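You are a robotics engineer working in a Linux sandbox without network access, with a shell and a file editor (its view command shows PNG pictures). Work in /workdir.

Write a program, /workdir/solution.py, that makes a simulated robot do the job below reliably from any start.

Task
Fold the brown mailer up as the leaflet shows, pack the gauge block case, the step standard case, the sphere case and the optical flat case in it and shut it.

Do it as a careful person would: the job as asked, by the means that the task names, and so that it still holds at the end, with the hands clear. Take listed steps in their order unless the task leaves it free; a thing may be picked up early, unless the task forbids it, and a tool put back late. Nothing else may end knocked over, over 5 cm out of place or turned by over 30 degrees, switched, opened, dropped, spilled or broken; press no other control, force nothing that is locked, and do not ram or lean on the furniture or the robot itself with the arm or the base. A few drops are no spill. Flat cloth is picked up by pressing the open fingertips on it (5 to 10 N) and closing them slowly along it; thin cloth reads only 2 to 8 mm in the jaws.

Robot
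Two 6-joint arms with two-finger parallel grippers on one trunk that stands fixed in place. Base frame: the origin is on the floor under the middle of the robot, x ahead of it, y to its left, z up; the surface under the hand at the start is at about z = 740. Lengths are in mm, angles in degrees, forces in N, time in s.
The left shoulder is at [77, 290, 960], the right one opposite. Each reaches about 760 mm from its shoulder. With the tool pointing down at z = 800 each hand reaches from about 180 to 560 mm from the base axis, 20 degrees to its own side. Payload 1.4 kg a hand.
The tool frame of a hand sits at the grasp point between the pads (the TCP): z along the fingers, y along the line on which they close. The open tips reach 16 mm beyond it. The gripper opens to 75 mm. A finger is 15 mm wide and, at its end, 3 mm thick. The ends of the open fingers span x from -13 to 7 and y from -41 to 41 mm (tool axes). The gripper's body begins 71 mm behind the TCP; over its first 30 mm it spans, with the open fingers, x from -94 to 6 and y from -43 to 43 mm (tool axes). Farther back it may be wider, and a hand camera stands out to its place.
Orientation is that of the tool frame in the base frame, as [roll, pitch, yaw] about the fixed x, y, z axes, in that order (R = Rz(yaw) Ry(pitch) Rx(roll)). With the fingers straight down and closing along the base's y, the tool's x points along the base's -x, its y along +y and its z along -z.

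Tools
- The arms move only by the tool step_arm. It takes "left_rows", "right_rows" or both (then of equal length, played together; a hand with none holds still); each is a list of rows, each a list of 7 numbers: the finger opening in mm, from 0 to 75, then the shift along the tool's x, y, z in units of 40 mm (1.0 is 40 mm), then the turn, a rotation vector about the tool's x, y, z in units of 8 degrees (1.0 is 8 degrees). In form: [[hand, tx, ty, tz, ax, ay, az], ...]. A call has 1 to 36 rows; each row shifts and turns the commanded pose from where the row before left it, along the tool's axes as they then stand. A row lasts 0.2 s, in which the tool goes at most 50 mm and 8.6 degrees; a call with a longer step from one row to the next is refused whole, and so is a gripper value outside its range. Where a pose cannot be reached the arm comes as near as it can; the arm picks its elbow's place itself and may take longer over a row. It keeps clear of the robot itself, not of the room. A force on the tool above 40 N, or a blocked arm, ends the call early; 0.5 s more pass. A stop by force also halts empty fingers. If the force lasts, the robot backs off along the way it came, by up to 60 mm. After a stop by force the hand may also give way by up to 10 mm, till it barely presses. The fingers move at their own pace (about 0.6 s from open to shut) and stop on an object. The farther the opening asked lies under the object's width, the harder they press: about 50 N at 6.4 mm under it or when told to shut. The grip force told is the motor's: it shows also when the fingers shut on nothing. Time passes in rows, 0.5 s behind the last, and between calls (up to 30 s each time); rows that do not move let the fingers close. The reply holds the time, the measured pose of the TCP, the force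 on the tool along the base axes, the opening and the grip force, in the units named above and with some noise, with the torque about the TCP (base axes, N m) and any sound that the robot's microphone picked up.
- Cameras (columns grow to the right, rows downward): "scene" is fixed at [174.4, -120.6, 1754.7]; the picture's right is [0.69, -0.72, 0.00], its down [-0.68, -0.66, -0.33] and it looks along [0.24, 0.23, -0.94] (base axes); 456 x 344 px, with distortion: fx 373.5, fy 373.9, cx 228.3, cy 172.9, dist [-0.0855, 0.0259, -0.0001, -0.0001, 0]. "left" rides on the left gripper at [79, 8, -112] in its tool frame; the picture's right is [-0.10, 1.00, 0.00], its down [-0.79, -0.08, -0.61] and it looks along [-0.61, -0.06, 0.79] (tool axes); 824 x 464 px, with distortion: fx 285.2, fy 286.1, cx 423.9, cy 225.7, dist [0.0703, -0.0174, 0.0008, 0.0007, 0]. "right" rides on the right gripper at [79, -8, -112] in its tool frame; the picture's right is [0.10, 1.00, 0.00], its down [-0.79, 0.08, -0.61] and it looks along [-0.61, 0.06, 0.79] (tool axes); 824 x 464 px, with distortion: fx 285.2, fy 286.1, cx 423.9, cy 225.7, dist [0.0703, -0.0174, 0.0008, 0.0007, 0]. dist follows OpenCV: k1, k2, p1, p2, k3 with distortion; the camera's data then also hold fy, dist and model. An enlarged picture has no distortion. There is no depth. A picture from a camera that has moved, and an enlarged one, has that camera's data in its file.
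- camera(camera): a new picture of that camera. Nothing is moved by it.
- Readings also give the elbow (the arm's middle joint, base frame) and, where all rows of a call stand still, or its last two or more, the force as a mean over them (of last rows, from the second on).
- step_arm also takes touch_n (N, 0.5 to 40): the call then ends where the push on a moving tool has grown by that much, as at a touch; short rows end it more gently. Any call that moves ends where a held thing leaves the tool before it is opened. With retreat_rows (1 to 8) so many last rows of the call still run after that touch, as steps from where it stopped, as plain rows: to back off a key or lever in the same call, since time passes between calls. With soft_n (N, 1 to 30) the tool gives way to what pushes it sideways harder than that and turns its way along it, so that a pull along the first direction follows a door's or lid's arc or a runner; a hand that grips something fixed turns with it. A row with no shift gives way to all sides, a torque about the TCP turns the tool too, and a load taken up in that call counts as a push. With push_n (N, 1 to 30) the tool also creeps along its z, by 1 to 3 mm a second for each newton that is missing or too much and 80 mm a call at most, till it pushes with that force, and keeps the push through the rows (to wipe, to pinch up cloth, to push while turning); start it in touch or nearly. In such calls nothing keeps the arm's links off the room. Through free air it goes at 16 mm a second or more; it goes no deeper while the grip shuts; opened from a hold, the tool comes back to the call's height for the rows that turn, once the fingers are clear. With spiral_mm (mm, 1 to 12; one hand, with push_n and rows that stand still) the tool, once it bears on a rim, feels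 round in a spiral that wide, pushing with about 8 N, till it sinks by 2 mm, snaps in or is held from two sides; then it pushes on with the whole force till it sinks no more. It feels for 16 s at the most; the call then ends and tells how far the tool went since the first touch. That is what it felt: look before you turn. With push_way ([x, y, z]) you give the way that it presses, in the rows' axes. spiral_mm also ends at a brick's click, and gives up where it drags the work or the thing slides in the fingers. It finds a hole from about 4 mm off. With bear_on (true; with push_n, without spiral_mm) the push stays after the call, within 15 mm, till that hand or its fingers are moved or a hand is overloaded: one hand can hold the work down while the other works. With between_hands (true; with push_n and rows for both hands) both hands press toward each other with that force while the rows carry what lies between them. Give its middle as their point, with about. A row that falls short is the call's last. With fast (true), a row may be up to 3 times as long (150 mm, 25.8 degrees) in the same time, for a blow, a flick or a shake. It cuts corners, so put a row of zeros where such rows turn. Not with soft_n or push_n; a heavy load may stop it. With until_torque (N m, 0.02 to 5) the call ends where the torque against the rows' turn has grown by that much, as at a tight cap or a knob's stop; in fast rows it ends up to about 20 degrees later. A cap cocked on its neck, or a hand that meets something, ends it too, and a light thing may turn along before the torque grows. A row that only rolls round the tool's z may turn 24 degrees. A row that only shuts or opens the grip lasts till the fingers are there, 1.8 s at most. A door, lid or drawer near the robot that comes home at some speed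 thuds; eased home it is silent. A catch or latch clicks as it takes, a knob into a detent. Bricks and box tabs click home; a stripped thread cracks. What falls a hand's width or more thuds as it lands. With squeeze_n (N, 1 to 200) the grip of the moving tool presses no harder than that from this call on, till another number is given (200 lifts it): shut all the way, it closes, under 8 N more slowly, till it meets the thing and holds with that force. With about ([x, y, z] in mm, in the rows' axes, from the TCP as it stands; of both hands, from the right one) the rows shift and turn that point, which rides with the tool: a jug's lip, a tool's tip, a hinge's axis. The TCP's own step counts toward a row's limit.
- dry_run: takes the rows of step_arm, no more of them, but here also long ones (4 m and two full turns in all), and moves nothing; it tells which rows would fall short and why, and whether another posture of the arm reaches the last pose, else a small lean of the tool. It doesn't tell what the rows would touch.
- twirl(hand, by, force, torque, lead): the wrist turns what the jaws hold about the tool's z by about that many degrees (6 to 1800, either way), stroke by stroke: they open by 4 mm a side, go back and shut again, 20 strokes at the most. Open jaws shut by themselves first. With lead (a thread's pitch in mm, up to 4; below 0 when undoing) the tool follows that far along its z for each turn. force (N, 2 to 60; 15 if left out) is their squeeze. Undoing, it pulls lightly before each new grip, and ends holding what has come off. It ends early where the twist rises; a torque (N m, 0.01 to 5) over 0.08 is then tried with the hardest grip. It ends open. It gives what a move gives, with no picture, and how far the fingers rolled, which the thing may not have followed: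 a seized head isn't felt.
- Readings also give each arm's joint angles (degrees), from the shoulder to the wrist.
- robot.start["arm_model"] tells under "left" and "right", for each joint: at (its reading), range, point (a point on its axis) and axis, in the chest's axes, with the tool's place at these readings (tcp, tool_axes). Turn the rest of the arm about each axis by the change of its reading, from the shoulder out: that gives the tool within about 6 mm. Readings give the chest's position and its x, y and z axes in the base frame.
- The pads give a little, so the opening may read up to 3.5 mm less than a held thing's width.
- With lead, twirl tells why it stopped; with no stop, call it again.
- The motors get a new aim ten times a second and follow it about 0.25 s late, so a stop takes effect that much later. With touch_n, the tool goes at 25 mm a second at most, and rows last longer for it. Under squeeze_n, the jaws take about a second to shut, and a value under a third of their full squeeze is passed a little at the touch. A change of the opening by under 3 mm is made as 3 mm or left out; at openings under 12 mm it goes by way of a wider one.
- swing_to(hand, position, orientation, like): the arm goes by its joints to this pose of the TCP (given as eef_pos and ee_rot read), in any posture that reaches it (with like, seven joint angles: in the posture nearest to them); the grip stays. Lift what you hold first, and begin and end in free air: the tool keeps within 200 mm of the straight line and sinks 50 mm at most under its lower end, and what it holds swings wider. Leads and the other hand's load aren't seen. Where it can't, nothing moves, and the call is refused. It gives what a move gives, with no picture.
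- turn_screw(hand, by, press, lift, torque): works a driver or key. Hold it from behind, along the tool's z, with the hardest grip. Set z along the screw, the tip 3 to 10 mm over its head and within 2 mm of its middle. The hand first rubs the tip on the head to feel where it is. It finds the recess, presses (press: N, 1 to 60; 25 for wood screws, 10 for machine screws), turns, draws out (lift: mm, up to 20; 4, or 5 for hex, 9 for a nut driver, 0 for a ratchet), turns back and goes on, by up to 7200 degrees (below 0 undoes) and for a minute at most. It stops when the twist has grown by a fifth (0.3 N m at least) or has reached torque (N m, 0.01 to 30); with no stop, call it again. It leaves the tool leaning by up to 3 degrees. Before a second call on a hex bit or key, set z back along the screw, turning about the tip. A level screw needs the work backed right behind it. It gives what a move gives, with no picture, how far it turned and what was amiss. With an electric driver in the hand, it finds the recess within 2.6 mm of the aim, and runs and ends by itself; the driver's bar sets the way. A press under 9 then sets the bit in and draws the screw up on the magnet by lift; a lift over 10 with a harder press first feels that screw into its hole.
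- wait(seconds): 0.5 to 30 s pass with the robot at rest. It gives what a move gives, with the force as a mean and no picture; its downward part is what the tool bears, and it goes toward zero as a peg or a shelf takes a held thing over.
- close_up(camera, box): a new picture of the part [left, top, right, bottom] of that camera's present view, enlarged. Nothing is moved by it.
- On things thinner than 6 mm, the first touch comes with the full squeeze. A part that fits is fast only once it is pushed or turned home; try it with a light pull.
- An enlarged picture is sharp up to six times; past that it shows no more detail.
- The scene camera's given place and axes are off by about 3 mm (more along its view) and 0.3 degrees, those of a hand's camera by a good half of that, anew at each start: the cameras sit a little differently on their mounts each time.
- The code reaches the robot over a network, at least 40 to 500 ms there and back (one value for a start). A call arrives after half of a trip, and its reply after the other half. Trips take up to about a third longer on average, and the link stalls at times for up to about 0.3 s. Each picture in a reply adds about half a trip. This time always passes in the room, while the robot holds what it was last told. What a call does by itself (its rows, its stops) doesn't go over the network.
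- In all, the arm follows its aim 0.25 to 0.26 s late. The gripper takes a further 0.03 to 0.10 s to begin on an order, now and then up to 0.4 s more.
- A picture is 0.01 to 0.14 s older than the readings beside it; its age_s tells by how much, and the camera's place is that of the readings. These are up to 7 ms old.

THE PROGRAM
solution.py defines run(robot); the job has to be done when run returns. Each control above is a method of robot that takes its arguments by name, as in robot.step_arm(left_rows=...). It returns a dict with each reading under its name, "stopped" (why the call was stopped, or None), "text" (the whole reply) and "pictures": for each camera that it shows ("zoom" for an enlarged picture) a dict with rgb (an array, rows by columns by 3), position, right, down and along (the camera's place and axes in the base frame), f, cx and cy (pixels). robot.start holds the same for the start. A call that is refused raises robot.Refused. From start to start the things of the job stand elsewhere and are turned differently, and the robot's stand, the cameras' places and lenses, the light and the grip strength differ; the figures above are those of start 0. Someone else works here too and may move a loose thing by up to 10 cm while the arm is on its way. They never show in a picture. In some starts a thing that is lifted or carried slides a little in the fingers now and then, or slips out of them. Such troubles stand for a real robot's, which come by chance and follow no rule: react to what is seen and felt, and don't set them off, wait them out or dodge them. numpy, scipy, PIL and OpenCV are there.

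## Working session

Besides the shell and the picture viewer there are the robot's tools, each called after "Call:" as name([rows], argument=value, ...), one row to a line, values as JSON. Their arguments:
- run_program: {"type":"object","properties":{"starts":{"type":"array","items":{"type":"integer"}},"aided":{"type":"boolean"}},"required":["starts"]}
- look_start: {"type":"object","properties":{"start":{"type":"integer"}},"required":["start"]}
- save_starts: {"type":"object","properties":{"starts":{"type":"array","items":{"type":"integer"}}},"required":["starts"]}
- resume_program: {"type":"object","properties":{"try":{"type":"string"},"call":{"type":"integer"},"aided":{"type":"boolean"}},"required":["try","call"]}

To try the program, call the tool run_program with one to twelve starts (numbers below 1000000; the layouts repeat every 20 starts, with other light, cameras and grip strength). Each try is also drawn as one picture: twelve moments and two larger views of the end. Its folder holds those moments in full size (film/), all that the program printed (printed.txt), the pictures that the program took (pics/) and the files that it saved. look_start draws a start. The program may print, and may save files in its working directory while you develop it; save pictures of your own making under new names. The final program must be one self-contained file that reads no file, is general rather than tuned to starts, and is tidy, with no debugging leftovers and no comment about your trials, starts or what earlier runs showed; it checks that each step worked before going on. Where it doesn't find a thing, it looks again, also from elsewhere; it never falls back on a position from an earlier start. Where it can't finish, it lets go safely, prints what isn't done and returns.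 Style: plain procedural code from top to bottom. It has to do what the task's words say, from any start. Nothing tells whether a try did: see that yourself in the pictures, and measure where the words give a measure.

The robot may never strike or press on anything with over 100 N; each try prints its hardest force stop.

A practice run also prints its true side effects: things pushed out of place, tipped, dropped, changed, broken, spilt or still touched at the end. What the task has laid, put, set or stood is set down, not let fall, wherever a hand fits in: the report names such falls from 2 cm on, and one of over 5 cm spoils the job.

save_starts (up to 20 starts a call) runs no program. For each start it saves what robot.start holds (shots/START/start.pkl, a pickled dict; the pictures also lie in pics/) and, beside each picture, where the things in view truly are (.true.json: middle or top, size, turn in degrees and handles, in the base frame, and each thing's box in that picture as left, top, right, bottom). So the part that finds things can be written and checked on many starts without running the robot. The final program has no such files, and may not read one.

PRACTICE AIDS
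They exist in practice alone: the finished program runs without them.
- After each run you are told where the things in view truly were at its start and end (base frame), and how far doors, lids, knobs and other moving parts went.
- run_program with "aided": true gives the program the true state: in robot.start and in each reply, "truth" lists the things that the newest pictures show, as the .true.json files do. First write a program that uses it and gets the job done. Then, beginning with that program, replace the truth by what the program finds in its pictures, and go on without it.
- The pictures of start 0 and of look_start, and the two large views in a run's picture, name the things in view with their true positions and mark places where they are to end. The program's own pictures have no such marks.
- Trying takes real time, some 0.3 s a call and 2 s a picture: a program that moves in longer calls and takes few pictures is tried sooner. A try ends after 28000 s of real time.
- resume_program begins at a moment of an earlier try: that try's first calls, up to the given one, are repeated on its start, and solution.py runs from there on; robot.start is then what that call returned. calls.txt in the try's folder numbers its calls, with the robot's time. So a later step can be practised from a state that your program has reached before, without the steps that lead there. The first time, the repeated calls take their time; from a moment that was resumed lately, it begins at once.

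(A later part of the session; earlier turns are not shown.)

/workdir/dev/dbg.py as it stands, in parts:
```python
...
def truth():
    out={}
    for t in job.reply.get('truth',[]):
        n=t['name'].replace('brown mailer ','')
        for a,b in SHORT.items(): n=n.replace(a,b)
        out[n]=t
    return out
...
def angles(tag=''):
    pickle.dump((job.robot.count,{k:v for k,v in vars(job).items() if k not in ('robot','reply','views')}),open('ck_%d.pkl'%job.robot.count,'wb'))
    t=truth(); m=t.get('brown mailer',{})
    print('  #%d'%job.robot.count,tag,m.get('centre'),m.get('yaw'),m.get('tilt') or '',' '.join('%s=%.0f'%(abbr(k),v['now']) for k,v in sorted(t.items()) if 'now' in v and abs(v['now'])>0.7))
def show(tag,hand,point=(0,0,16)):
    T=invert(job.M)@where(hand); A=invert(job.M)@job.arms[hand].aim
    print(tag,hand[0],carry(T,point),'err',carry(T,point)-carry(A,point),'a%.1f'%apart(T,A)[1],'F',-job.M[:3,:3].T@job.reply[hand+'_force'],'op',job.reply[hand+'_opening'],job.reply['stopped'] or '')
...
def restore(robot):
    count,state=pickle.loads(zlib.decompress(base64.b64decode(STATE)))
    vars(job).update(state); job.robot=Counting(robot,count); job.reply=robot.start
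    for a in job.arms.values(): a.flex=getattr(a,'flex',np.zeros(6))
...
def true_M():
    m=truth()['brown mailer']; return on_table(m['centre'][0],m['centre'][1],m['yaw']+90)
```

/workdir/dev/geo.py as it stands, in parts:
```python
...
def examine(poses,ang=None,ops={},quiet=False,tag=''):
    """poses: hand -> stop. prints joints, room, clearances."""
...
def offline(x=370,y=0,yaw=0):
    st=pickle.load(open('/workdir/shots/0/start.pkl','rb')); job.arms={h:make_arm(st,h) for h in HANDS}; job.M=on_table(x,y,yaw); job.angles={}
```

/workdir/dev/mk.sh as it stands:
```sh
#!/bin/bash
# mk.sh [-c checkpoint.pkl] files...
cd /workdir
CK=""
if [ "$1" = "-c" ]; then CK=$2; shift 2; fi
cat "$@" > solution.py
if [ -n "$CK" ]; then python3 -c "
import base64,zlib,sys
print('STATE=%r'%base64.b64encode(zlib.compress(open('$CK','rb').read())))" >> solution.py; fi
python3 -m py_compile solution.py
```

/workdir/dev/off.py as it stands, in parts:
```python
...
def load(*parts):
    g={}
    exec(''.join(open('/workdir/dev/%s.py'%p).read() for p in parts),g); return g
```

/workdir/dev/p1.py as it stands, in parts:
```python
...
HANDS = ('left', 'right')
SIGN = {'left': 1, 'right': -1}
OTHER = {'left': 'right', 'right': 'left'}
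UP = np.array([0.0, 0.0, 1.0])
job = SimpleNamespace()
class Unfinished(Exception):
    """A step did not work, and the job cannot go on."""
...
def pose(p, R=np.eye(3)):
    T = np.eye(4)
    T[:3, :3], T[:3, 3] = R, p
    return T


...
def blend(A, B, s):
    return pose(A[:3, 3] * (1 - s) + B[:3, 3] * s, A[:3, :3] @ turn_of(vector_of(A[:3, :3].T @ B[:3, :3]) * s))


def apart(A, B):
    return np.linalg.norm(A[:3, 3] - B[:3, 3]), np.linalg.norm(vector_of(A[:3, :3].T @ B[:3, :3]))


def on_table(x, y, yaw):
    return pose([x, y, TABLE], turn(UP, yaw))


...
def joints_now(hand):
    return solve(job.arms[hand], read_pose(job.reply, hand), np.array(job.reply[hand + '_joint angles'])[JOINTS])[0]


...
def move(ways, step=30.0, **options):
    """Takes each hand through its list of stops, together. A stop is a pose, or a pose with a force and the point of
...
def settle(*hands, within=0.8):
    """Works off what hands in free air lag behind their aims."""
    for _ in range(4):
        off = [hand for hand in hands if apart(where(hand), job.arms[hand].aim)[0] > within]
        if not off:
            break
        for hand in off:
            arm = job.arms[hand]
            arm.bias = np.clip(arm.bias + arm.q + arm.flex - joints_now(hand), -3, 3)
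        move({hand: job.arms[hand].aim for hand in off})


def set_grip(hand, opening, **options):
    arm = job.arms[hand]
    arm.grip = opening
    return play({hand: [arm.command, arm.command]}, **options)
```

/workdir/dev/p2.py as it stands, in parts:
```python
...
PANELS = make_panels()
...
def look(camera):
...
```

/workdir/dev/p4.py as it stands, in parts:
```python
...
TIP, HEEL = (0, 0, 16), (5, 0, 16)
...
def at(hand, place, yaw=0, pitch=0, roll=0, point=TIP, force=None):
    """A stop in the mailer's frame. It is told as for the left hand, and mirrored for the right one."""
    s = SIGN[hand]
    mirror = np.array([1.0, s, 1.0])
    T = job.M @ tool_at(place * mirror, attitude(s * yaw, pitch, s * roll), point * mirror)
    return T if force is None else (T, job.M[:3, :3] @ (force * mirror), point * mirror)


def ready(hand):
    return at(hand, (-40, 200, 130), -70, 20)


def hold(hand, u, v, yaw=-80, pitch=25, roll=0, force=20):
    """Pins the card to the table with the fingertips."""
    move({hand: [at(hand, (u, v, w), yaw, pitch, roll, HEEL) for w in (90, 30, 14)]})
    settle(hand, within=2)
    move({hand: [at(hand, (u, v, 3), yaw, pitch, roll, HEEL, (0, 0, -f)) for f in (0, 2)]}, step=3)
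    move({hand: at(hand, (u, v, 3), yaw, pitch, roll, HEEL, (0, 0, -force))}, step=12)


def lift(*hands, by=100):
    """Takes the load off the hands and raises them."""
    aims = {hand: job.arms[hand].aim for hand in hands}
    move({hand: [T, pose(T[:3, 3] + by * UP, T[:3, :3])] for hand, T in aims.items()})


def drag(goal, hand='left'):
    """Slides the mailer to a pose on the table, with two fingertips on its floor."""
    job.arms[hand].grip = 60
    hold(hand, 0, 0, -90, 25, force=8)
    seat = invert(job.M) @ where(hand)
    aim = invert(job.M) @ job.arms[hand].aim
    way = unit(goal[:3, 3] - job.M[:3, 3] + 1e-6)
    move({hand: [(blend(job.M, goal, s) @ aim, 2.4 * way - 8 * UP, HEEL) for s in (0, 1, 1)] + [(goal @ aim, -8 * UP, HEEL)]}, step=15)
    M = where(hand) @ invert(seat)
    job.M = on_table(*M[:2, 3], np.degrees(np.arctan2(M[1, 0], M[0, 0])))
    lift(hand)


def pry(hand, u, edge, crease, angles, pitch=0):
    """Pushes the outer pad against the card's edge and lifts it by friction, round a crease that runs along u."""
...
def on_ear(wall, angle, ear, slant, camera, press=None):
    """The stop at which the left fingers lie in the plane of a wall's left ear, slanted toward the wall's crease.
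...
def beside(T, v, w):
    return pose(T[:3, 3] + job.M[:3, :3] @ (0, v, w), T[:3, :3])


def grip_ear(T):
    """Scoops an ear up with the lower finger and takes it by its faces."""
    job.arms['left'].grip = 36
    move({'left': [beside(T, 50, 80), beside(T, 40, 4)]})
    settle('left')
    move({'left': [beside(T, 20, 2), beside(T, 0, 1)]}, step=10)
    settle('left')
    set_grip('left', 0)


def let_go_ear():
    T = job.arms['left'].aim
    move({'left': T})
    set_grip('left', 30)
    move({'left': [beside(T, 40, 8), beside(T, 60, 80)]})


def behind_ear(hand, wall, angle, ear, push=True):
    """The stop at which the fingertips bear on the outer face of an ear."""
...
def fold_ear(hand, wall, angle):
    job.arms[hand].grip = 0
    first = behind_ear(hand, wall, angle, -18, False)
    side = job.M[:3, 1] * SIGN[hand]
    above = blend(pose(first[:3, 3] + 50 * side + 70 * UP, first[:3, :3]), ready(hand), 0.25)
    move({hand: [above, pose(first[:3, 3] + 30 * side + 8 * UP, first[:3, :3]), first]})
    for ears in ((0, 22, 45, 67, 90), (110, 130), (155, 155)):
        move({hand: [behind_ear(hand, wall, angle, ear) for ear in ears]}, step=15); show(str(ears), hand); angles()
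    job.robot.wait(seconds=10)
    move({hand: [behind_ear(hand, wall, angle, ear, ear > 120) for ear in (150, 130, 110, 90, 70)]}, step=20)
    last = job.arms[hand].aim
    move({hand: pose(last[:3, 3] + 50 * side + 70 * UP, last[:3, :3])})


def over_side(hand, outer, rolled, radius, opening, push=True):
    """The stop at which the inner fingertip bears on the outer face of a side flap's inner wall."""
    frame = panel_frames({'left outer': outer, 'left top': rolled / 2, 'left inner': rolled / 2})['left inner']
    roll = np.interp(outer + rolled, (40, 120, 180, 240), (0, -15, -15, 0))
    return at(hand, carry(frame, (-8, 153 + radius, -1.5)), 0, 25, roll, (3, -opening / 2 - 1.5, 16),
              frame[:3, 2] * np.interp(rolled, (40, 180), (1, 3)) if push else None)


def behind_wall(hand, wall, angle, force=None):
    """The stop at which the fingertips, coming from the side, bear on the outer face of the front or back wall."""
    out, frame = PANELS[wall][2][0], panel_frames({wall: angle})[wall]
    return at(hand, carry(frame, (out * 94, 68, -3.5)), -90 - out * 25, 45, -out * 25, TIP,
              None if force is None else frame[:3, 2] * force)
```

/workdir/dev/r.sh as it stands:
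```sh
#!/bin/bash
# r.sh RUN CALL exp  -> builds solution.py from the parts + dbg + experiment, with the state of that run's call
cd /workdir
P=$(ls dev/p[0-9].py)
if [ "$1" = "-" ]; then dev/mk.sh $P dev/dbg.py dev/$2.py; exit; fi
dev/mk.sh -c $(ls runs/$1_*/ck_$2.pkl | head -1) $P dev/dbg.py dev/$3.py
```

```bash
cd /workdir; python3 - <<'E'
s=open('dev/p4.py').read()
s=s.replace("-90 - out * 25, 45, -out * 25, TIP,","-90, 50, -out * 20, TIP,")
s=s.replace("""    for ears in ((0, 22, 45, 67, 90), (110, 130), (155, 155)):
        move({hand: [behind_ear(hand, wall, angle, ear) for ear in ears]}, step=15); show(str(ears), hand); angles()
""","""    move({hand: [behind_ear(hand, wall, angle, ear) for ear in (0, 22, 45, 67, 90, 110, 130, 155, 155)]}, step=15); show('ear', hand); angles()
""")
s=s.replace("np.interp(rolled, (40, 180), (1, 3))","np.interp(rolled, (60, 100, 130, 160), (2.6, 3.2, 4.5, 5))")
s+='''

def nudge_wall(hand, wall):
    """Pushes a wall upright from outside, so that its crease comes to rest as far forward as it can."""
    first, side = behind_wall(hand, wall, 50), job.M[:3, 1] * SIGN[hand]
    outside = pose(first[:3, 3] + 60 * side, first[:3, :3])
    above = blend(pose(outside[:3, 3] + 30 * side + 50 * UP, first[:3, :3]), ready(hand), 0.25)
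    move({hand: [above, outside, first]})
    move({hand: [behind_wall(hand, wall, angle, force) for angle, force in ((70, 0.5), (90, 1.5), (90, 1.5))]}, step=10); show('nudge', hand); angles()
    move({hand: [first, outside, above]})


def raise_wall(wall):
    out = PANELS[wall][2][0]
    low, swung = ((0, 1), 54) if wall == 'back' else ((30, -1), 62)
    hold('right', out * 77, 70)
    pry('left', out * 77, 134, 85, (5, 10, 15, 22, 30, 40, 50, 55)); angles('pried')
    move({'left': at('left', (out * 77, 150, 60), 0, 0, -10, (0, 37.5, 16))}); angles('released')
    grip_ear(on_ear(wall, 0, 52, *low)); show('grip', 'left')
    lift('right')
    move({'right': ready('right')})
    move({'left': [on_ear(wall, angle, 52, *low, 5) for angle in (0, 10, 20, 30, 40, 50, swung, swung)]}); angles('up')
    job.robot.wait(seconds=10)
    move({'left': [on_ear(wall, angle, 42, *low, 3) for angle in (45, 35, 30)]})
    let_go_ear(); look('left'); angles('s1')
    job.M = true_M()
    rest = truth()[wall]['now'] if wall in truth() else 30
    grip = on_ear(wall, rest, 35, 28, 1)
    move({'left': blend(job.arms['left'].aim, beside(grip, 60, 100), 0.5)})
    grip_ear(grip); show('grip', 'left'); angles()
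    swing = lambda angles: [on_ear(wall, angle, np.interp(angle, (rest, 90, 150), (35, 0, -14)), 28, 1,
                                   np.interp(angle, (21, 150), (5, 8))) for angle in angles]
    move({'left': swing((rest, 45, 70, 90, 110, 130, 143, 143))}); show('over', 'left'); angles()
    job.robot.wait(seconds=10)
    move({'left': swing((130, 110, 100, 92))})
    let_go_ear(); look('left'); angles('s2')
'''
open('dev/p4.py','w').write(s)
E
cat > dev/e19.py <<'E'
def shift(x,y):
    for _ in range(3):
        job.M=true_M(); goal=on_table(x,y,0)
        far,turned=apart(job.M,goal)
        if far<12 and turned<4: break
        drag(blend(job.M,goal,1.22)); move({'left':ready('left')}); look('left'); angles('dragged')
def run(robot):
    restore(robot)
    look('scene')
    shift(340,-17)
    raise_wall('back')
    move({h:ready(h) for h in HANDS})
    shift(415,-35)
    raise_wall('front')
    move({h:ready(h) for h in HANDS})
    shift(390,0)
    for hand in HANDS:
        job.M=true_M()
        job.arms[OTHER[hand]].grip=60
        hold(OTHER[hand],0,40,-90,25,force=15)
        for wall in ('front','back'):
            fold_ear(hand,wall,82); look(hand); angles(wall)
        if hand=='right':
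            for wall in ('back','front'): nudge_wall(hand,wall)
        lift(OTHER[hand]); move({h:ready(h) for h in HANDS}); look(hand); angles('ears')
E
dev/r.sh 011 40 e19 || ls runs/011_start0
```

```text
(no output)
```

```bash
cd /workdir; ls runs/011_start0; tail -c 300 solution.py | head -c 100; grep -c STATE solution.py
```

```text
calls.txt
ck_40.pkl
ck_cal.pkl
film
film.png
pics
printed.txt
solution.py
zuJ5F4nXR2Xw9FcYynjr+SqUPqt5Or930mI5MRT1v+9kXza9zLX0MWt5xmvb5bhmTD52A/TT8DHCT3nnkRbwHN3ktNilSZQNGOT52
```

Call:
resume_program(try="011_start0", call=40, aided=true)

```text
start 0: the program ran to its end; ended at 502 s after 191 calls; force stops 0; side effects: none; picture: runs/034_start0/film.png
truly, at the start (base frame, mm): brown mailer middle [403.0, 18.0, 741.0], turned -92.0 degrees; gauge block case middle [297.0, 298.0, 750.0], turned -86.0 degrees; brown mailer inside top [407.0, 18.0, 743.0], turned -92.0 degrees; step standard case middle [411.0, 315.0, 749.0], turned 153.0 degrees; sphere case middle [566.0, -237.0, 752.0], turned 96.0 degrees; optical flat case middle [372.0, -298.0, 749.0], turned -82.0 degrees; brown mailer right front ear middle [317.0, -87.0, 741.0], turned to -0.0 degrees (shut 90.0, open 0.0); brown mailer right wall top middle [397.0, -132.0, 741.0], turned to 0.0 degrees (shut 90.0, open 0.0); brown mailer right inner wall middle [395.0, -163.0, 741.0], turned to 0.0 degrees (shut 90.0, open 0.0); brown mailer right outer wall middle [398.0, -99.0, 741.0], turned to -0.0 degrees (shut 90.0, open 0.0); brown mailer left front ear middle [326.0, 130.0, 741.0], turned to -0.0 degrees (shut 90.0, open 0.0); brown mailer front wall middle [321.0, 22.0, 741.0], turned to 0.0 degrees (shut 90.0, open 0.0);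 brown mailer left outer wall middle [408.0, 136.0, 741.0], turned to -0.0 degrees (shut 90.0, open 0.0); brown mailer left wall top middle [410.0, 168.0, 741.0], turned to 0.0 degrees (shut 90.0, open 0.0); brown mailer left inner wall middle [411.0, 200.0, 741.0], turned to 0.0 degrees (shut 90.0, open 0.0); brown mailer right back ear middle [480.0, -94.0, 741.0], turned to 0.0 degrees (shut 90.0, open 0.0)
truly, at the end (base frame, mm): brown mailer middle [393.0, -2.0, 742.0], turned -101.0 degrees; gauge block case middle [297.0, 298.0, 750.0], turned -86.0 degrees; brown mailer inside top [397.0, -3.0, 743.0], turned -101.0 degrees; step standard case middle [411.0, 315.0, 749.0], turned 153.0 degrees; sphere case middle [566.0, -237.0, 752.0], turned 96.0 degrees; optical flat case middle [372.0, -298.0, 749.0], turned -82.0 degrees; brown mailer left inner wall middle [428.0, 176.0, 742.0], turned to -0.0 degrees (shut 90.0, open 0.0); brown mailer right inner wall middle [358.0, -180.0, 742.0], turned to -0.0 degrees (shut 90.0, open 0.0); brown mailer left wall top middle [422.0, 145.0, 742.0], turned to 0.1 degrees (shut 90.0, open 0.0); brown mailer right wall top middle [364.0, -149.0, 742.0], turned to -0.0 degrees (shut 90.0, open 0.0); brown mailer left front ear middle [337.0, 118.0, 758.0], turned to 21.4 degrees (shut 90.0, open 0.0); brown mailer right front ear middle [293.0, -93.0, 749.0], turned to 0.1 degrees (shut 90.0, open 0.0); brown mailer left outer wall middle [415.0, 113.0, 742.0], turned to 0.0 degrees (shut 90.0, open 0.0); brown mailer right outer wall middle [370.0, -117.0, 742.0], turned to 0.1 degrees (shut 90.0, open 0.0); brown mailer left back ear middle [494.0, 88.0, 746.0], turned to 11.1 degrees (shut 90.0, open 0.0); brown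 mailer right back ear middle [452.0, -124.0, 742.0], turned to 0.2 degrees (shut 90.0, open 0.0)
truly, parts that move: brown mailer right front ear turns from 90 (shut) to 0 (open) degrees: -0 at the start, -0 to 0.1 on the way, 0.1 at the end; brown mailer right wall top turns from 90 (shut) to 0 (open) degrees: 0 at the start, 0 to 0 on the way, -0 at the end; brown mailer right inner wall turns from 90 (shut) to 0 (open) degrees: 0 at the start, 0 to 0 on the way, -0 at the end; brown mailer right outer wall turns from 90 (shut) to 0 (open) degrees: -0 at the start, -0 to 0.1 on the way, 0.1 at the end; brown mailer left front ear turns from 90 (shut) to 0 (open) degrees: -0 at the start, -0 to 52.2 on the way, 21.4 at the end; brown mailer front wall turns from 90 (shut) to 0 (open) degrees: 0 at the start, -0.2 to 29 on the way, 16.3 at the end; brown mailer left outer wall turns from 90 (shut) to 0 (open) degrees: -0 at the start, -0 to 0.4 on the way, 0 at the end; brown mailer left wall top turns from 90 (shut) to 0 (open) degrees: 0 at the start, 0 to 0.1 on the way, 0.1 at the end
.0] -91.0  front=17 Lfrear=28
NOTE 143 left hand out of reach, approached as far as the arm can : row 16 (row 16: joint 3, 6 at its end (1 is at the shoulder); short by 21.0 mm and 8.0 degrees)
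NOTE 144 left hand out of reach, approached as far as the arm can : row 5 (row 5: the arm would meet the robot's body; short by 6.0 mm and 1.0 degrees)
NOTE 144 the left wrist leant on something, up to 28 N : 
NOTE 145 the left wrist leant on something, up to 29 N : 
grip l [-175.5  132.4   45.7] err [-0.1  0.  -0.1] a0.1 F [-3.5 -1.6 -5.2] op 0.0 
  #145  [403.0, -46.0, 742.0] -91.0  front=17 Lfrear=28
NOTE 146 left hand out of reach, approached as far as the arm can : row 1 (row 1: the arm would meet the robot's body; short by 6.0 mm and 2.0 degrees)
NOTE 146 the left wrist leant on something, up to 25 N : 
over l [-175.5  132.4   45.7] err [0. 0. 0.] a0.0 F [-4.6 -1.2 -4.4] op 0.0 
  #146  [403.0, -46.0, 742.0] -91.0  front=17 Lfrear=28
NOTE 147 the left wrist leant on something, up to 24 N : 
NOTE 148 the left wrist leant on something, up to 24 N : 
  #152 s2 [431.0, -67.0, 742.0] -96.0  Lfrear=24
  #163 dragged [393.0, -4.0, 742.0] -101.0  Lfrear=24
  #174 dragged [393.0, -3.0, 741.0] -101.0  Lfrear=24
  #184 dragged [392.0, -2.0, 742.0] -101.0  Lfrear=24
ear l [-39.6  55.   23.5] err [-2.3 -1.2  5.3] a1.6 F [ 0.2 -1.1 -0.8] op 0.0 
  #193  [392.0, -2.0, 741.0] -101.0  front=16 Lfrear=21
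  #197 front [392.0, -2.0, 741.0] -101.0  front=16 Lfrear=21
ear l [50.9 57.3 30.5] err [13.6  1.  12.2] a2.4 F [-1.2  0.9  0.5] op 0.0 
  #199  [392.0, -2.0, 741.0] -101.0  front=16 Lbaear=11
  #203 back [392.0, -2.0, 741.0] -101.0  front=16 Lbaear=11
  #206 ears [392.0, -2.0, 742.0] -101.0  Lbaear=11 Lfrear=21
ear r [-39.1 -56.9  22.3] err [-1.9 -0.7  4. ] a1.1 F [0.1 0.5 0.3] op 0.0 
  #212  [393.0, -2.0, 741.0] -101.0  front=16 Lbaear=11 Lfrear=21
  #216 front [393.0, -2.0, 741.0] -101.0  front=16 Lbaear=11 Lfrear=21
ear r [ 47.6 -52.5  26.6] err [10.4  3.7  8.3] a2.0 F [ 0.4  0.9 -0.9] op 0.0 
  #218  [393.0, -2.0, 741.0] -101.0  front=16 Lbaear=11 Lfrear=21
  #222 back [393.0, -2.0, 741.0] -101.0  front=16 Lbaear=11 Lfrear=21
nudge r [ 52.4 -69.7  43.2] err [-6.6 -1.7  1.7] a2.3 F [ 0.4  0.6 -0.1] op 0.0 
  #224  [393.0, -2.0, 741.0] -101.0  front=16 Lbaear=11 Lfrear=21
nudge r [-45.5 -64.2  50.4] err [13.5  3.8  8.9] a2.8 F [0.9 0.1 0.5] op 0.0 
  #227  [393.0, -2.0, 741.0] -101.0  front=16 Lbaear=11 Lfrear=21
  #231 ears [393.0, -2.0, 742.0] -101.0  Lbaear=11 Lfrear=21
```

```bash
cd /workdir; head -32 runs/034_start0/printed.txt | cut -c1-170; cat runs/026_start0/printed.txt | cut -c1-150 | head -20
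```

```text
  #50 dragged [352.0, -8.0, 742.0] -89.0  
  #58 dragged [347.0, -12.0, 742.0] -89.0  
  #68 pried [347.0, -12.0, 742.0] -89.0  Lbaear=46
  #69 released [347.0, -12.0, 742.0] -89.0  Lbaear=19
grip l [71.8 72.  23.5] err [ -7.2 -28.4   1.3] a3.1 F [-0.4  0.3  0.9] op 0.0 
  #83 up [347.0, -24.0, 742.0] -88.0  Lbaear=10
  #89 s1 [347.0, -24.0, 742.0] -88.0  Lbaear=10
grip l [ 76.7 105.3  31.4] err [-0.4 -0.2 -1. ] a0.3 F [-0.9 -0.3  0. ] op 0.0 
  #100  [347.0, -24.0, 742.0] -88.0  Lbaear=10
over l [ 20.3 122.1   7.5] err [ -9.   12.7 -19.4] a6.0 F [ 0.6 -2.7 -7.9] op 0.0 
  #101  [347.0, -24.0, 741.0] -88.0  Lbaear=10
  #107 s2 [347.0, -24.0, 742.0] -88.0  Lbaear=10
  #115 dragged [408.0, -39.0, 742.0] -89.0  Lbaear=11
  #121 pried [408.0, -39.0, 742.0] -89.0  Lbaear=11 Lfrear=43
  #122 released [408.0, -39.0, 742.0] -89.0  Lfrear=17
grip l [-79.7 101.5  22.3] err [-0.7  1.1  0.1] a0.5 F [-1.5 -1.4 -0.2] op 2.2 
NOTE 135 left hand out of reach, approached as far as the arm can : row 1 (row 1: the arm would meet the robot's body; short by 21.0 mm and 4.0 degrees)
  #135 up [406.0, -41.0, 742.0] -89.0  Lbaear=11 Lfrear=52
  #141 s1 [403.0, -46.0, 742.0] -91.0  front=17 Lfrear=28
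NOTE 143 left hand out of reach, approached as far as the arm can : row 16 (row 16: joint 3, 6 at its end (1 is at the shoulder); short by 21.0 mm and 8.0 degrees)
NOTE 144 left hand out of reach, approached as far as the arm can : row 5 (row 5: the arm would meet the robot's body; short by 6.0 mm and 1.0 degrees)
NOTE 144 the left wrist leant on something, up to 28 N : 
NOTE 145 the left wrist leant on something, up to 29 N : 
grip l [-175.5  132.4   45.7] err [-0.1  0.  -0.1] a0.1 F [-3.5 -1.6 -5.2] op 0.0 
  #145  [403.0, -46.0, 742.0] -91.0  front=17 Lfrear=28
NOTE 146 left hand out of reach, approached as far as the arm can : row 1 (row 1: the arm would meet the robot's body; short by 6.0 mm and 2.0 degrees)
NOTE 146 the left wrist leant on something, up to 25 N : 
over l [-175.5  132.4   45.7] err [0. 0. 0.] a0.0 F [-4.6 -1.2 -4.4] op 0.0 
  #146  [403.0, -46.0, 742.0] -91.0  front=17 Lfrear=28
NOTE 147 the left wrist leant on something, up to 24 N : 
NOTE 148 the left wrist leant on something, up to 24 N : 
  #152 s2 [431.0, -67.0, 742.0] -96.0  Lfrear=24
  #48 dragged [347.0, -13.0, 742.0] -90.0  
[324.4 -27. ] 0.44138909398405424
  #60 pried [347.0, -13.0, 742.0] -90.0  Lbaear=41
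  #61 released [347.0, -13.0, 742.0] -90.0  Lbaear=16
grip l [77.2 99.7 18.9] err [-1.8 -0.1 -1.2] a0.6 F [ 0.3 -0.4 -0.2] op 2.2 
  #73  [347.0, -13.0, 742.0] -90.0  Lbaear=51
  #75  [347.0, -13.0, 742.0] -90.0  Lbaear=50
(0, 10, 20) l [68.9 98.5 26.7] err [-2.3  0.  -0.9] a0.8 F [-1.9 -0.2 -3.4] op 2.2 
  #76  [347.0, -13.0, 741.0] -90.0  back=20 Lbaear=54
(30, 40) l [57.  97.8 30.2] err [-3.6  0.6 -2.4] a1.3 F [-2.2  0.7 -3.1] op 2.2 
  #77  [345.0, -13.0, 741.0] -89.0  back=39 Lbaear=58
(50, 54, 54) l [47.7 96.7 30. ] err [-4.8  0.5 -3.6] a1.3 F [-0.2  0.  -5.2] op 2.2 
  #78  [343.0, -13.0, 741.0] -89.0  back=53 Lbaear=60
  #79  [341.0, -14.0, 741.0] -91.0  back=22 Lbaear=45
  #83 s1 [342.0, -17.0, 742.0] -90.0  back=21 Lbaear=31 Rout=1
```

```bash
cd /workdir; cat > /tmp/a.py <<'E'
import sys; sys.path.insert(0,'/workdir/dev'); from off import *; globals().update(load('p1','p2','p4','dbg','geo'))
def summ(stops,tag):
    rs=[examine({'left':s},quiet=True,ops={'left':20})['left'] for s in stops]
    return '%s room %3.0f x %3.0f tab %2.0f q3 %3.0f'%(tag,min(r['room'] for r in rs),min(r['minx'] for r in rs),min(r['table'] for r in rs),max(r['q'][2] for r in rs))
for x,y,yaw in ((408,-39,0),(430,-35,0),(450,-35,0),(470,-35,0),(450,0,0),(450,30,0),(410,0,-15),(430,-20,-15),(400,0,-25)):
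    offline(x,y,yaw)
    s1=[on_ear('front',a,52,30,-1,5) for a in (0,30,62)]
    g2=on_ear('front',30,35,28,1)
    s2=[beside(g2,50,80),g2]+[on_ear('front',a,np.interp(a,(30,90,150),(35,0,-14)),28,1,np.interp(a,(21,150),(5,8))) for a in (30,60,90,120,143)]
    print(x,y,yaw,summ(s1,'F1'),'|',summ(s2,'F2'))
for x,y,yaw in ((340,-17,0),(360,-17,0),(320,-17,0),(340,20,0),(340,0,10),(340,0,-10)):
    offline(x,y,yaw)
    s1=[on_ear('back',a,52,0,1,5) for a in (0,30,54)]
    g2=on_ear('back',25,35,28,1)
    s2=[beside(g2,50,80),g2]+[on_ear('back',a,np.interp(a,(25,90,150),(35,0,-14)),28,1,np.interp(a,(21,150),(5,8))) for a in (30,60,90,120,143)]
    print(x,y,yaw,summ(s1,'B1'),'|',summ(s2,'B2'))
E
python3 /tmp/a.py
```

```text
408 -39 0 F1 room  22 x 153 tab 20 q3 153 | F2 room -12 x 196 tab  6 q3 154
430 -35 0 F1 room  26 x 174 tab 20 q3 148 | F2 room -20 x 217 tab  6 q3 149
450 -35 0 F1 room  22 x 194 tab 20 q3 144 | F2 room -24 x 237 tab  6 q3 145
470 -35 0 F1 room  16 x 214 tab 20 q3 139 | F2 room -27 x 257 tab  6 q3 140
450 0 0 F1 room  20 x 194 tab 20 q3 147 | F2 room -49 x 236 tab  6 q3 146
450 30 0 F1 room  18 x 195 tab 20 q3 148 | F2 room -73 x 235 tab  6 q3 147
410 0 -15 F1 room   5 x 204 tab 20 q3 142 | F2 room -128 x 236 tab  6 q3 138
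430 -20 -15 F1 room -22 x 223 tab 20 q3 136 | F2 room -115 x 257 tab  6 q3 133
400 0 -25 F1 room -46 x 233 tab 20 q3 132 | F2 room -171 x 256 tab  6 q3 127
340 -17 0 B1 room  22 x 207 tab  2 q3 152 | B2 room  18 x 224 tab  6 q3 155
360 -17 0 B1 room  27 x 227 tab  2 q3 147 | B2 room  13 x 243 tab  6 q3 150
320 -17 0 B1 room  18 x 188 tab  2 q3 156 | B2 room  14 x 204 tab  6 q3 160
340 20 0 B1 room  20 x 208 tab  2 q3 154 | B2 room  12 x 225 tab  6 q3 156
340 0 10 B1 room  14 x 177 tab  2 q3 160 | B2 room   5 x 196 tab  6 q3 165
340 0 -10 B1 room  30 x 242 tab  2 q3 144 | B2 room -40 x 256 tab  6 q3 142
```

```bash
cd /workdir; cat > /tmp/a.py <<'E'
import sys; sys.path.insert(0,'/workdir/dev'); from off import *; globals().update(load('p1','p2','p4','dbg','geo'))
offline(425,-35,0)
for a in (0,62):
    examine({'left':on_ear('front',a,52,30,-1,5)},tag='F1 %d'%a)
for sl in (28,):
  g2=on_ear('front',30,35,sl,1)
  examine({'left':beside(g2,50,80)},tag='above'); examine({'left':g2},ops={'left':36},tag='grip')
  for a in (30,60,90,120,143):
    examine({'left':on_ear('front',a,np.interp(a,(30,90,150),(35,0,-14)),sl,1,np.interp(a,(21,150),(5,8)))},tag='F2 %d'%a)
offline(340,-17,0)
for a in (0,54):
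    examine({'left':on_ear('back',a,52,0,1,5)},tag='B1 %d'%a)
g2=on_ear('back',25,35,28,1)
examine({'left':beside(g2,50,80)},tag='above'); examine({'left':g2},ops={'left':36},tag='grip')
for a in (30,60,90,120,143):
    examine({'left':on_ear('back',a,np.interp(a,(25,90,150),(35,0,-14)),28,1,np.interp(a,(21,150),(5,8)))},tag='B2 %d'%a)
print(job.arms['left'].limits.T)
E
python3 /tmp/a.py
```

```text
F1 0 l q[28, 25, 149, -40, 76, 44] room 25 off 31/7 tab 25 x 169  |
F1 62 l q[16, 59, 77, 59, 51, 40] room 29 off 18/4 tab 24 x 335  |
above l q[16, -1, 147, 7, 49, -118] room -19 off 2/8 tab 115 x 228  |
grip l q[27, 22, 150, -27, 54, -113] room 5 off 6/1 tab 26 x 228  |
F2 30 l q[27, 22, 150, -27, 54, -113] room 5 off 35/9 tab 35 x 212  |
F2 60 l q[18, 27, 138, -11, 36, -92] room 26 off 31/9 tab 22 x 259  |
F2 90 l q[15, 32, 129, -7, 31, -60] room 29 off 28/8 tab 7 x 313  |
F2 120 l q[13, 44, 106, 23, 27, -48] room 25 off 29/7 tab 6 x 335  |
F2 143 l q[12, 59, 83, 49, 25, -41] room 23 off 35/8 tab 18 x 339  |
B1 0 l q[14, 47, 96, 26, 53, 18] room 51 off 17/4 tab 26 x 321  |
B1 54 l q[23, 32, 152, -65, 71, 14] room 22 off 31/7 tab 2 x 207  |
above l q[6, 50, 72, 70, 42, -25] room 18 off 6/1 tab 113 x 348  |
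grip l q[12, 58, 77, 51, 41, -16] room 37 off 6/1 tab 23 x 348  |
B2 30 l q[12, 54, 83, 44, 39, -18] room 37 off 21/4 tab 34 x 342  |
B2 60 l q[11, 41, 109, 16, 33, -38] room 31 off 22/5 tab 20 x 334  |
B2 90 l q[11, 35, 123, 3, 29, -67] room 27 off 27/7 tab 7 x 338  |
B2 120 l q[14, 30, 143, -30, 35, -81] room 30 off 40/11 tab 6 x 269  |
B2 143 l q[17, 37, 155, -61, 41, -92] room 19 off 52/14 tab 18 x 224  |
[[-148.  -88.    2.  -88.    2. -118.]
 [ 173.  118.  175.   88.  178.  118.]]
```

```bash
cd /workdir; python3 - <<'E'
s=open('dev/p4.py').read()
i,j=s.index("def grip_ear"),s.index("def let_go_ear")
s=s[:i]+'''def grip_ear(T, dip):
    """Scoops an ear up with the lower finger and takes it by its faces. Tells whether the ear is in the jaws."""
    job.arms['left'].grip = 36
    move({'left': [blend(beside(T, 50, 70), ready('left'), 0.25), beside(T, 45, 8 - dip)]})
    settle('left')
    move({'left': [beside(T, 38, -dip), beside(T, 6, -dip), beside(T, 0, 1), beside(T, 0, 1)]}, step=10)
    set_grip('left', 0)
    return job.reply['left_opening'] > 1.2


'''+s[j:]
s=s.replace("    grip_ear(on_ear(wall, 0, 52, *low)); show('grip', 'left')\n","    if not grip_ear(on_ear(wall, 0, 52, *low), 7): show('grip', 'left'); raise Unfinished('ear')\n")
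s=s.replace("    grip_ear(grip); show('grip', 'left'); angles()\n","    if not grip_ear(grip, 0): show('grip', 'left'); raise Unfinished('ear 2')\n")
s=s.replace("""    move({'left': blend(job.arms['left'].aim, beside(grip, 60, 100), 0.5)})\n""","""    move({'left': ready('left')})\n""")
s=s.replace("move({'left': [beside(T, 40, 8), beside(T, 60, 80)]})","move({'left': [beside(T, 40, 8), blend(beside(T, 60, 70), ready('left'), 0.25)]})")
s=s.replace("hold(hand, 0, 0, -90, 25, force=8)","hold(hand, 0, 0, -90, 25, force=12)").replace("2.4 * way - 8 * UP","3.6 * way - 12 * UP").replace("(goal @ aim, -8 * UP, HEEL)","(goal @ aim, -12 * UP, HEEL)")
open('dev/p4.py','w').write(s)
s=open('dev/p1.py').read()
s=s.replace("arm.bias + arm.q + arm.flex - joints_now(hand), -3, 3)","arm.bias + arm.q + arm.flex - joints_now(hand), -1.2, 1.2)")
open('dev/p1.py','w').write(s)
E
sed -i 's/shift(415,-35)/shift(428,-35)/' dev/e19.py; python3 - <<'E'
import pickle,numpy as np,sys
for c in (58,115,163):
    import types
    n,st=pickle.load(open('/workdir/runs/034_start0/ck_%d.pkl'%c,'rb')); print(c,st['arms']['left'].bias.round(2),st['arms']['right'].bias.round(2))
E
dev/r.sh 034 58 e19
```

```text
58 [-0.23 -0.15  0.38 -0.12 -0.04 -0.3 ] [0. 0. 0. 0. 0. 0.]
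115 [-0.03 -0.03  0.22 -0.16 -0.31 -0.08] [0. 0. 0. 0. 0. 0.]
163 [-1.15  2.37 -2.59  1.66 -0.82  0.13] [0. 0. 0. 0. 0. 0.]
```

Call:
resume_program(try="034_start0", call=58, aided=true)

```text
start 0: the program ran to its end; ended at 507 s after 177 calls; force stops 1, the hardest at 43 N; side effects: none; picture: runs/035_start0/film.png
truly, at the start (base frame, mm): brown mailer middle [403.0, 18.0, 741.0], turned -92.0 degrees; gauge block case middle [297.0, 298.0, 750.0], turned -86.0 degrees; brown mailer inside top [407.0, 18.0, 743.0], turned -92.0 degrees; step standard case middle [411.0, 315.0, 749.0], turned 153.0 degrees; sphere case middle [566.0, -237.0, 752.0], turned 96.0 degrees; optical flat case middle [372.0, -298.0, 749.0], turned -82.0 degrees; brown mailer right front ear middle [317.0, -87.0, 741.0], turned to -0.0 degrees (shut 90.0, open 0.0); brown mailer right wall top middle [397.0, -132.0, 741.0], turned to 0.0 degrees (shut 90.0, open 0.0); brown mailer right inner wall middle [395.0, -163.0, 741.0], turned to 0.0 degrees (shut 90.0, open 0.0); brown mailer right outer wall middle [398.0, -99.0, 741.0], turned to -0.0 degrees (shut 90.0, open 0.0); brown mailer left front ear middle [326.0, 130.0, 741.0], turned to -0.0 degrees (shut 90.0, open 0.0); brown mailer front wall middle [321.0, 22.0, 741.0], turned to 0.0 degrees (shut 90.0, open 0.0); brown mailer left outer wall middle [408.0, 136.0, 741.0], turned to -0.0 degrees (shut 90.0, open 0.0); brown mailer left wall top middle [410.0, 168.0, 741.0], turned to 0.0 degrees (shut 90.0, open 0.0); brown mailer left inner wall middle [411.0, 200.0, 741.0], turned to 0.0 degrees (shut 90.0, open 0.0); brown mailer right back ear middle [480.0, -94.0, 741.0], turned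 to 0.0 degrees (shut 90.0, open 0.0)
truly, at the end (base frame, mm): brown mailer middle [405.0, -26.0, 741.0], turned -102.0 degrees; gauge block case middle [297.0, 298.0, 750.0], turned -86.0 degrees; brown mailer inside top [409.0, -26.0, 743.0], turned -102.0 degrees; step standard case middle [411.0, 315.0, 749.0], turned 153.0 degrees; sphere case middle [566.0, -237.0, 752.0], turned 96.0 degrees; brown mailer left inner wall middle [444.0, 152.0, 742.0], turned to -0.0 degrees (shut 90.0, open 0.0); brown mailer left front ear middle [377.0, 85.0, 773.0], turned to 42.6 degrees (shut 90.0, open 0.0); brown mailer left wall top middle [437.0, 121.0, 742.0], turned to 0.0 degrees (shut 90.0, open 0.0); brown mailer right front ear middle [318.0, -118.0, 766.0], turned to -1.4 degrees (shut 90.0, open 0.0); brown mailer left lid wing middle [509.0, 52.0, 848.0], turned to 0.1 degrees (shut 90.0, open 0.0); brown mailer right inner wall middle [366.0, -203.0, 742.0], turned to 0.0 degrees (shut 90.0, open 0.0); brown mailer left outer wall middle [430.0, 89.0, 742.0], turned to 0.1 degrees (shut 90.0, open 0.0); brown mailer right lid wing middle [454.0, -129.0, 853.0], turned to 48.5 degrees (shut 90.0, open 0.0); brown mailer right wall top middle [373.0, -172.0, 742.0], turned to 0.1 degrees (shut 90.0, open 0.0); brown mailer left back ear middle [487.0, 68.0, 768.0], turned to 2.7 degrees (shut 90.0, open 0.0); brown mailer right outer wall middle [380.0, -140.0, 742.0], turned to 0.0 degrees (shut 90.0, open 0.0)
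truly, parts that move: brown mailer right front ear turns from 90 (shut) to 0 (open) degrees: -0 at the start, -6 to 1.1 on the way, -1.4 at the end; brown mailer right wall top turns from 90 (shut) to 0 (open) degrees: 0 at the start, 0 to 0.2 on the way, 0.1 at the end; brown mailer right inner wall turns from 90 (shut) to 0 (open) degrees: 0 at the start, 0 to 0.1 on the way, 0 at the end; brown mailer right outer wall turns from 90 (shut) to 0 (open) degrees: -0 at the start, -0 to 0.5 on the way, 0 at the end; brown mailer left front ear turns from 90 (shut) to 0 (open) degrees: -0 at the start, -10.2 to 76 on the way, 42.6 at the end; brown mailer front wall turns from 90 (shut) to 0 (open) degrees: 0 at the start, 0 to 137.8 on the way, 65.6 at the end; brown mailer left outer wall turns from 90 (shut) to 0 (open) degrees: -0 at the start, -0 to 2.8 on the way, 0.1 at the end; brown mailer left wall top turns from 90 (shut) to 0 (open) degrees: 0 at the start, 0 to 0.1 on the way, 0 at the end
 43 N (the readings are from after the stop); the commanded pose is now the measured one
NOTE 129 stopped in row 7 (left hand) : the force on the tool passed its limit at 43 N (the readings are from after the stop); the commanded pose is now the measured one
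  #133 up [435.0, -78.0, 745.0] -94.0 3 front=53 Lbaear=3 Lfrear=32 Lout=3 Rbaear=-1
  #139 s1 [438.0, -74.0, 741.0] -90.0  Lbaear=3 Lfrear=32 Rbaear=-1
over l [-21.3 106.7  29.5] err [ 8.  -2.7  2.7] a4.4 F [ 1.5 -0.1 -6.8] op 2.2 
  #148  [451.0, -82.0, 741.0] -89.0  back=74 front=137 Lbaear=3 Lfrear=-10 Rfrear=-2
  #154 s2 [445.0, -81.0, 741.0] -88.0  Lbaear=3 Lfrear=1 Rbaear=-1 Rfrear=-1
  #166 dragged [390.0, 2.0, 741.0] -94.0  Lbaear=3 Lfrear=1 Rbaear=-1
  #177 dragged [390.0, 1.0, 741.0] -94.0  Lbaear=3 Lfrear=1 Rbaear=-1
  #188 dragged [390.0, 1.0, 741.0] -94.0  Lbaear=3 Lfrear=1 Rbaear=-1
ear l [-32.1  73.4  23.5] err [ 5.2 17.2  5.3] a3.0 F [-0.1 -5.8 -4.3] op 0.0 
  #197  [399.0, -27.0, 741.0] -106.0  back=72 front=88 Lbaear=3 Lfrear=75 Rbaear=-1 Rfrear=-1
  #201 front [399.0, -28.0, 741.0] -106.0  back=72 front=82 Lfrear=44 Rbaear=-1 Rfrear=-1
ear l [48.5 54.6 26.9] err [11.2 -1.6  8.6] a2.1 F [-1.3  0.2  0.5] op 0.0 
  #203  [399.0, -28.0, 741.0] -106.0  back=72 front=82 Lbaear=3 Lfrear=44 Rbaear=-1 Rfrear=-1
  #207 back [399.0, -27.0, 741.0] -106.0  back=72 front=82 Lfrear=43 Rbaear=-1 Rfrear=-1
  #210 ears [399.0, -27.0, 741.0] -106.0  Lfrear=43 Rbaear=-1 Rfrear=-1
ear r [-28.7 -31.   50.1] err [ 8.5 25.2 31.8] a6.8 F [-0.1  0.4  0.4] op 0.0 
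  #216  [399.0, -27.0, 741.0] -106.0  back=72 front=80 Lbaear=3 Lfrear=43 Rbaear=-1 Rfrear=-2
  #220 front [399.0, -27.0, 741.0] -106.0  back=72 front=80 Lbaear=3 Lfrear=43 Rfrear=-2
ear r [ 62.  -30.9  60.4] err [24.8 25.4 42.1] a8.9 F [ 1.1  2.2 -1.3] op 0.0 
  #222  [399.0, -27.0, 741.0] -106.0  back=65 front=80 Lbaear=3 Lfrear=43 lid=-1 Rbaear=-1 Rwin=62 tuck=-1
  #226 back [400.0, -27.0, 741.0] -106.0  back=64 front=80 Lbaear=3 Lfrear=43 Rbaear=-1 Rwin=48
NOTE 228 the left forearm leant on something, up to 5 N : 
nudge r [ 84.7 -57.4  74.8] err [25.7 10.6 33.3] a6.5 F [-5.2  4.7  0.6] op 0.0 
  #228  [405.0, -25.0, 741.0] -103.0  back=80 front=80 Lbaear=3 Lfrear=43 lid=-3 Rbaear=-1 Rwin=68
nudge r [-32.3 -45.3  75. ] err [26.7 22.7 33.5] a9.7 F [-0.6 -0.2  0.1] op 0.0 
  #231  [405.0, -25.0, 741.0] -102.0  back=75 front=80 Lbaear=3 Lfrear=43 lid=-2 Rfrear=-1 Rwin=48
  #235 ears [405.0, -26.0, 741.0] -102.0  Lbaear=3 Lfrear=43 Rfrear=-1 Rwin=48
```

```bash
cd /workdir; head -22 runs/035_start0/printed.txt | cut -c1-170; sed -n 60,85p runs/035_start0/calls.txt | cut -c1-150
```

```text
  #69 pried [347.0, -12.0, 742.0] -89.0  Lbaear=46
  #70 released [347.0, -12.0, 742.0] -89.0  Lbaear=18
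  #80 up [347.0, -14.0, 741.0] -88.0  back=53 Lbaear=51
  #86 s1 [346.0, -17.0, 741.0] -88.0  Lbaear=28
over l [ 26.2 111.4  28.6] err [-3.   2.   1.7] a3.3 F [-1.2 -0.5 -7.6] op 2.4 
  #95  [338.0, -19.0, 741.0] -91.0  back=138 Lbaear=-9
  #101 s2 [337.0, -19.0, 742.0] -92.0  Lbaear=3 Rbaear=-1 Rfrear=1
  #110 dragged [436.0, -40.0, 741.0] -88.0  Lbaear=3 Lfrear=1 Rfrear=1
  #122 pried [436.0, -40.0, 742.0] -88.0  Lbaear=3 Lfrear=65 Rbaear=-1 Rfrear=1
  #123 released [436.0, -40.0, 742.0] -88.0  Lbaear=3 Lfrear=32 Rbaear=-1 Rfrear=1
STOPPED 129 stopped in row 7 (left hand): the force on the tool passed its limit at 43 N (the readings are from after the stop); the commanded pose is now the measured on
NOTE 129 stopped in row 7 (left hand) : the force on the tool passed its limit at 43 N (the readings are from after the stop); the commanded pose is now the measured one
  #133 up [435.0, -78.0, 745.0] -94.0 3 front=53 Lbaear=3 Lfrear=32 Lout=3 Rbaear=-1
  #139 s1 [438.0, -74.0, 741.0] -90.0  Lbaear=3 Lfrear=32 Rbaear=-1
over l [-21.3 106.7  29.5] err [ 8.  -2.7  2.7] a4.4 F [ 1.5 -0.1 -6.8] op 2.2 
  #148  [451.0, -82.0, 741.0] -89.0  back=74 front=137 Lbaear=3 Lfrear=-10 Rfrear=-2
  #154 s2 [445.0, -81.0, 741.0] -88.0  Lbaear=3 Lfrear=1 Rbaear=-1 Rfrear=-1
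  #166 dragged [390.0, 2.0, 741.0] -94.0  Lbaear=3 Lfrear=1 Rbaear=-1
  #177 dragged [390.0, 1.0, 741.0] -94.0  Lbaear=3 Lfrear=1 Rbaear=-1
  #188 dragged [390.0, 1.0, 741.0] -94.0  Lbaear=3 Lfrear=1 Rbaear=-1
ear l [-32.1  73.4  23.5] err [ 5.2 17.2  5.3] a3.0 F [-0.1 -5.8 -4.3] op 0.0 
  #197  [399.0, -27.0, 741.0] -106.0  back=72 front=88 Lbaear=3 Lfrear=75 Rbaear=-1 Rfrear=-1
60 112.4 s step_arm
61 114.5 s step_arm
62 116.4 s step_arm
63 120.8 s step_arm
64 121.8 s step_arm
65 122.8 s step_arm
66 123.8 s step_arm
67 124.9 s step_arm
68 127.4 s step_arm
69 131.3 s step_arm
70 132.5 s step_arm
71 135.0 s step_arm
72 136.0 s step_arm
73 137.0 s step_arm
74 138.0 s step_arm
75 139.1 s step_arm
76 141.8 s step_arm
77 143.1 s step_arm
78 145.6 s step_arm
79 147.7 s step_arm
80 151.3 s step_arm
81 162.0 s wait
82 164.1 s step_arm
83 165.3 s step_arm
84 166.5 s step_arm
85 168.3 s step_arm
```

```bash
cd /workdir
cat > /tmp/a.py <<'E'
import sys; sys.path.insert(0,'/workdir/dev'); from off import *; globals().update(load('p1','p2','p4','dbg','geo'))
offline(389,0,0)
base={'front':84,'back':88,**{'%s %s ear'%(s,w):90 for s in HANDS for w in ('front','back')}}
for u,v,yaw,pitch,roll,op in ((0,50,-90,25,0,60),(-5,45,-65,25,0,40),(-5,45,-50,28,0,30),(-5,42,-40,30,0,0),(-8,35,0,25,-15,0)):
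    H=at('right',(u,v,3),yaw,pitch,roll,HEEL,(0,0,-20))
    print('holder',u,v,yaw,pitch,roll,op)
    examine({'right':H},base,{'right':op})
    for tag,W,o in (('sweep130',over_side('left',90,130,38,45),45),('sweep155',over_side('left',90,155,38,28),28),('fear',behind_ear('left','front',82,155),0),('bear',behind_ear('left','back',82,155),0),('nudge',behind_wall('left','back',90,1.5),0)):
        r=examine({'left':W,'right':H},None,{'right':op,'left':o},quiet=True); print('  ',tag,'%.0f/%.0f'%(r['hands'],r['cmd']),end='')
    print()
for yaw in (-90,-70,-50):
  for M in ((309,138,23),(463,138,-35),(463,-35,-35),(309,-35,23),(340,-17,0),(430,-35,0)):
    offline(*M); examine({'left':at('left',(0,178,3),yaw,25,0,HEEL,(0,0,-10))},None,{'left':70},tag=str((yaw,M)))
E
python3 /tmp/a.py
```

```text
holder 0 50 -90 25 0 60
 r q[33, 39, 104, 23, 68, -54] room 62 off 72/13 tab 24 x 298 {'front': 5, 'back': 1, 'lid': -1, 'tuck': 0, 'right front ear': 7, 'right back ear': 7, 'right wing': -1} |
   sweep130 25/76   sweep155 23/66   fear 35/70   bear 35/64   nudge 67/91
holder -5 45 -65 25 0 40
 r q[36, 36, 111, 11, 77, -27] room 61 off 81/15 tab 21 x 268 {'front': 3, 'lid': -1, 'tuck': 1, 'right back ear': 1} |
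   sweep130 6/69   sweep155 5/52   fear 20/62   bear 15/58   nudge 80/94
holder -5 45 -50 28 0 30
 r q[36, 34, 116, 3, 83, -12] room 55 off 91/17 tab 20 x 230 {'front': 4, 'lid': -1, 'tuck': 6, 'right front ear': 9, 'right back ear': 2} |
   sweep130 9/75   sweep155 7/58   fear 21/65   bear 18/63   nudge 84/107
holder -5 42 -40 30 0 0
 r q[38, 33, 119, -2, 88, -1] room 53 off 97/19 tab 14 x 208 {'floor': 11, 'front': 10, 'lid': 0, 'right front ear': 7} |
   sweep130 9/72   sweep155 7/60   fear 17/60   bear 17/62   nudge 82/113
holder -8 35 0 25 -15 0
 r q[37, 33, 120, -1, 93, 39] room 52 off 101/19 tab 13 x 190 {'floor': 10, 'lid': 7, 'right front ear': 3, 'right wing': 7} |
   sweep130 39/82   sweep155 21/70   fear 56/70   bear 54/71   nudge 89/121
(-90, (309, 138, 23)) l q[-11, 4, 159, 12, 66, -76] room 15 off 13/4 tab 24 x 154  |
(-90, (463, 138, -35)) l q[-1, 76, 33, 83, 69, -118] room -46 off 40/11 tab 24 x 470  |
(-90, (463, -35, -35)) l q[17, 78, 29, 77, 66, -109] room -18 off 54/3 tab 24 x 451  |
(-90, (309, -35, 23)) l q[40, 10, 153, -5, 78, -25] room 21 off 27/6 tab 24 x 150  |
(-90, (340, -17, 0)) l q[21, 25, 129, 17, 66, -67] room 45 off 22/5 tab 24 x 266  |
(-90, (430, -35, 0)) l q[18, 40, 103, 30, 66, -70] room 48 off 30/6 tab 24 x 354  |
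(-70, (309, 138, 23)) l q[-9, 0, 164, 2, 70, -53] room 10 off 19/5 tab 24 x 110  |
(-70, (463, 138, -35)) l q[-2, 77, 30, 81, 66, -108] room 7 off 36/4 tab 24 x 485  |
(-70, (463, -35, -35)) l q[17, 87, 10, 83, 64, -88] room -7 off 45/6 tab 24 x 477  |
(-70, (309, -35, 23)) l q[42, 9, 155, -9, 87, -4] room 19 off 28/7 tab 24 x 110  |
(-70, (340, -17, 0)) l q[22, 22, 134, 7, 71, -45] room 40 off 27/6 tab 24 x 255  |
(-70, (430, -35, 0)) l q[19, 36, 109, 18, 70, -48] room 64 off 34/7 tab 24 x 343  |
(-50, (309, 138, 23)) l q[-6, -3, 167, -5, 77, -31] room 6 off 23/6 tab 24 x 82  |
(-50, (463, 138, -35)) l q[-2, 66, 52, 61, 65, -87] room 27 off 39/6 tab 24 x 487  |
(-50, (463, -35, -35)) l q[17, 71, 42, 57, 66, -66] room 30 off 46/7 tab 24 x 484  |
(-50, (309, -35, 23)) l q[45, 10, 154, -7, 97, 17] room 20 off 28/6 tab 24 x 85  |
(-50, (340, -17, 0)) l q[23, 21, 138, -1, 79, -24] room 36 off 31/7 tab 24 x 212  |
(-50, (430, -35, 0)) l q[20, 35, 113, 10, 77, -27] room 60 off 38/8 tab 24 x 300  |
```

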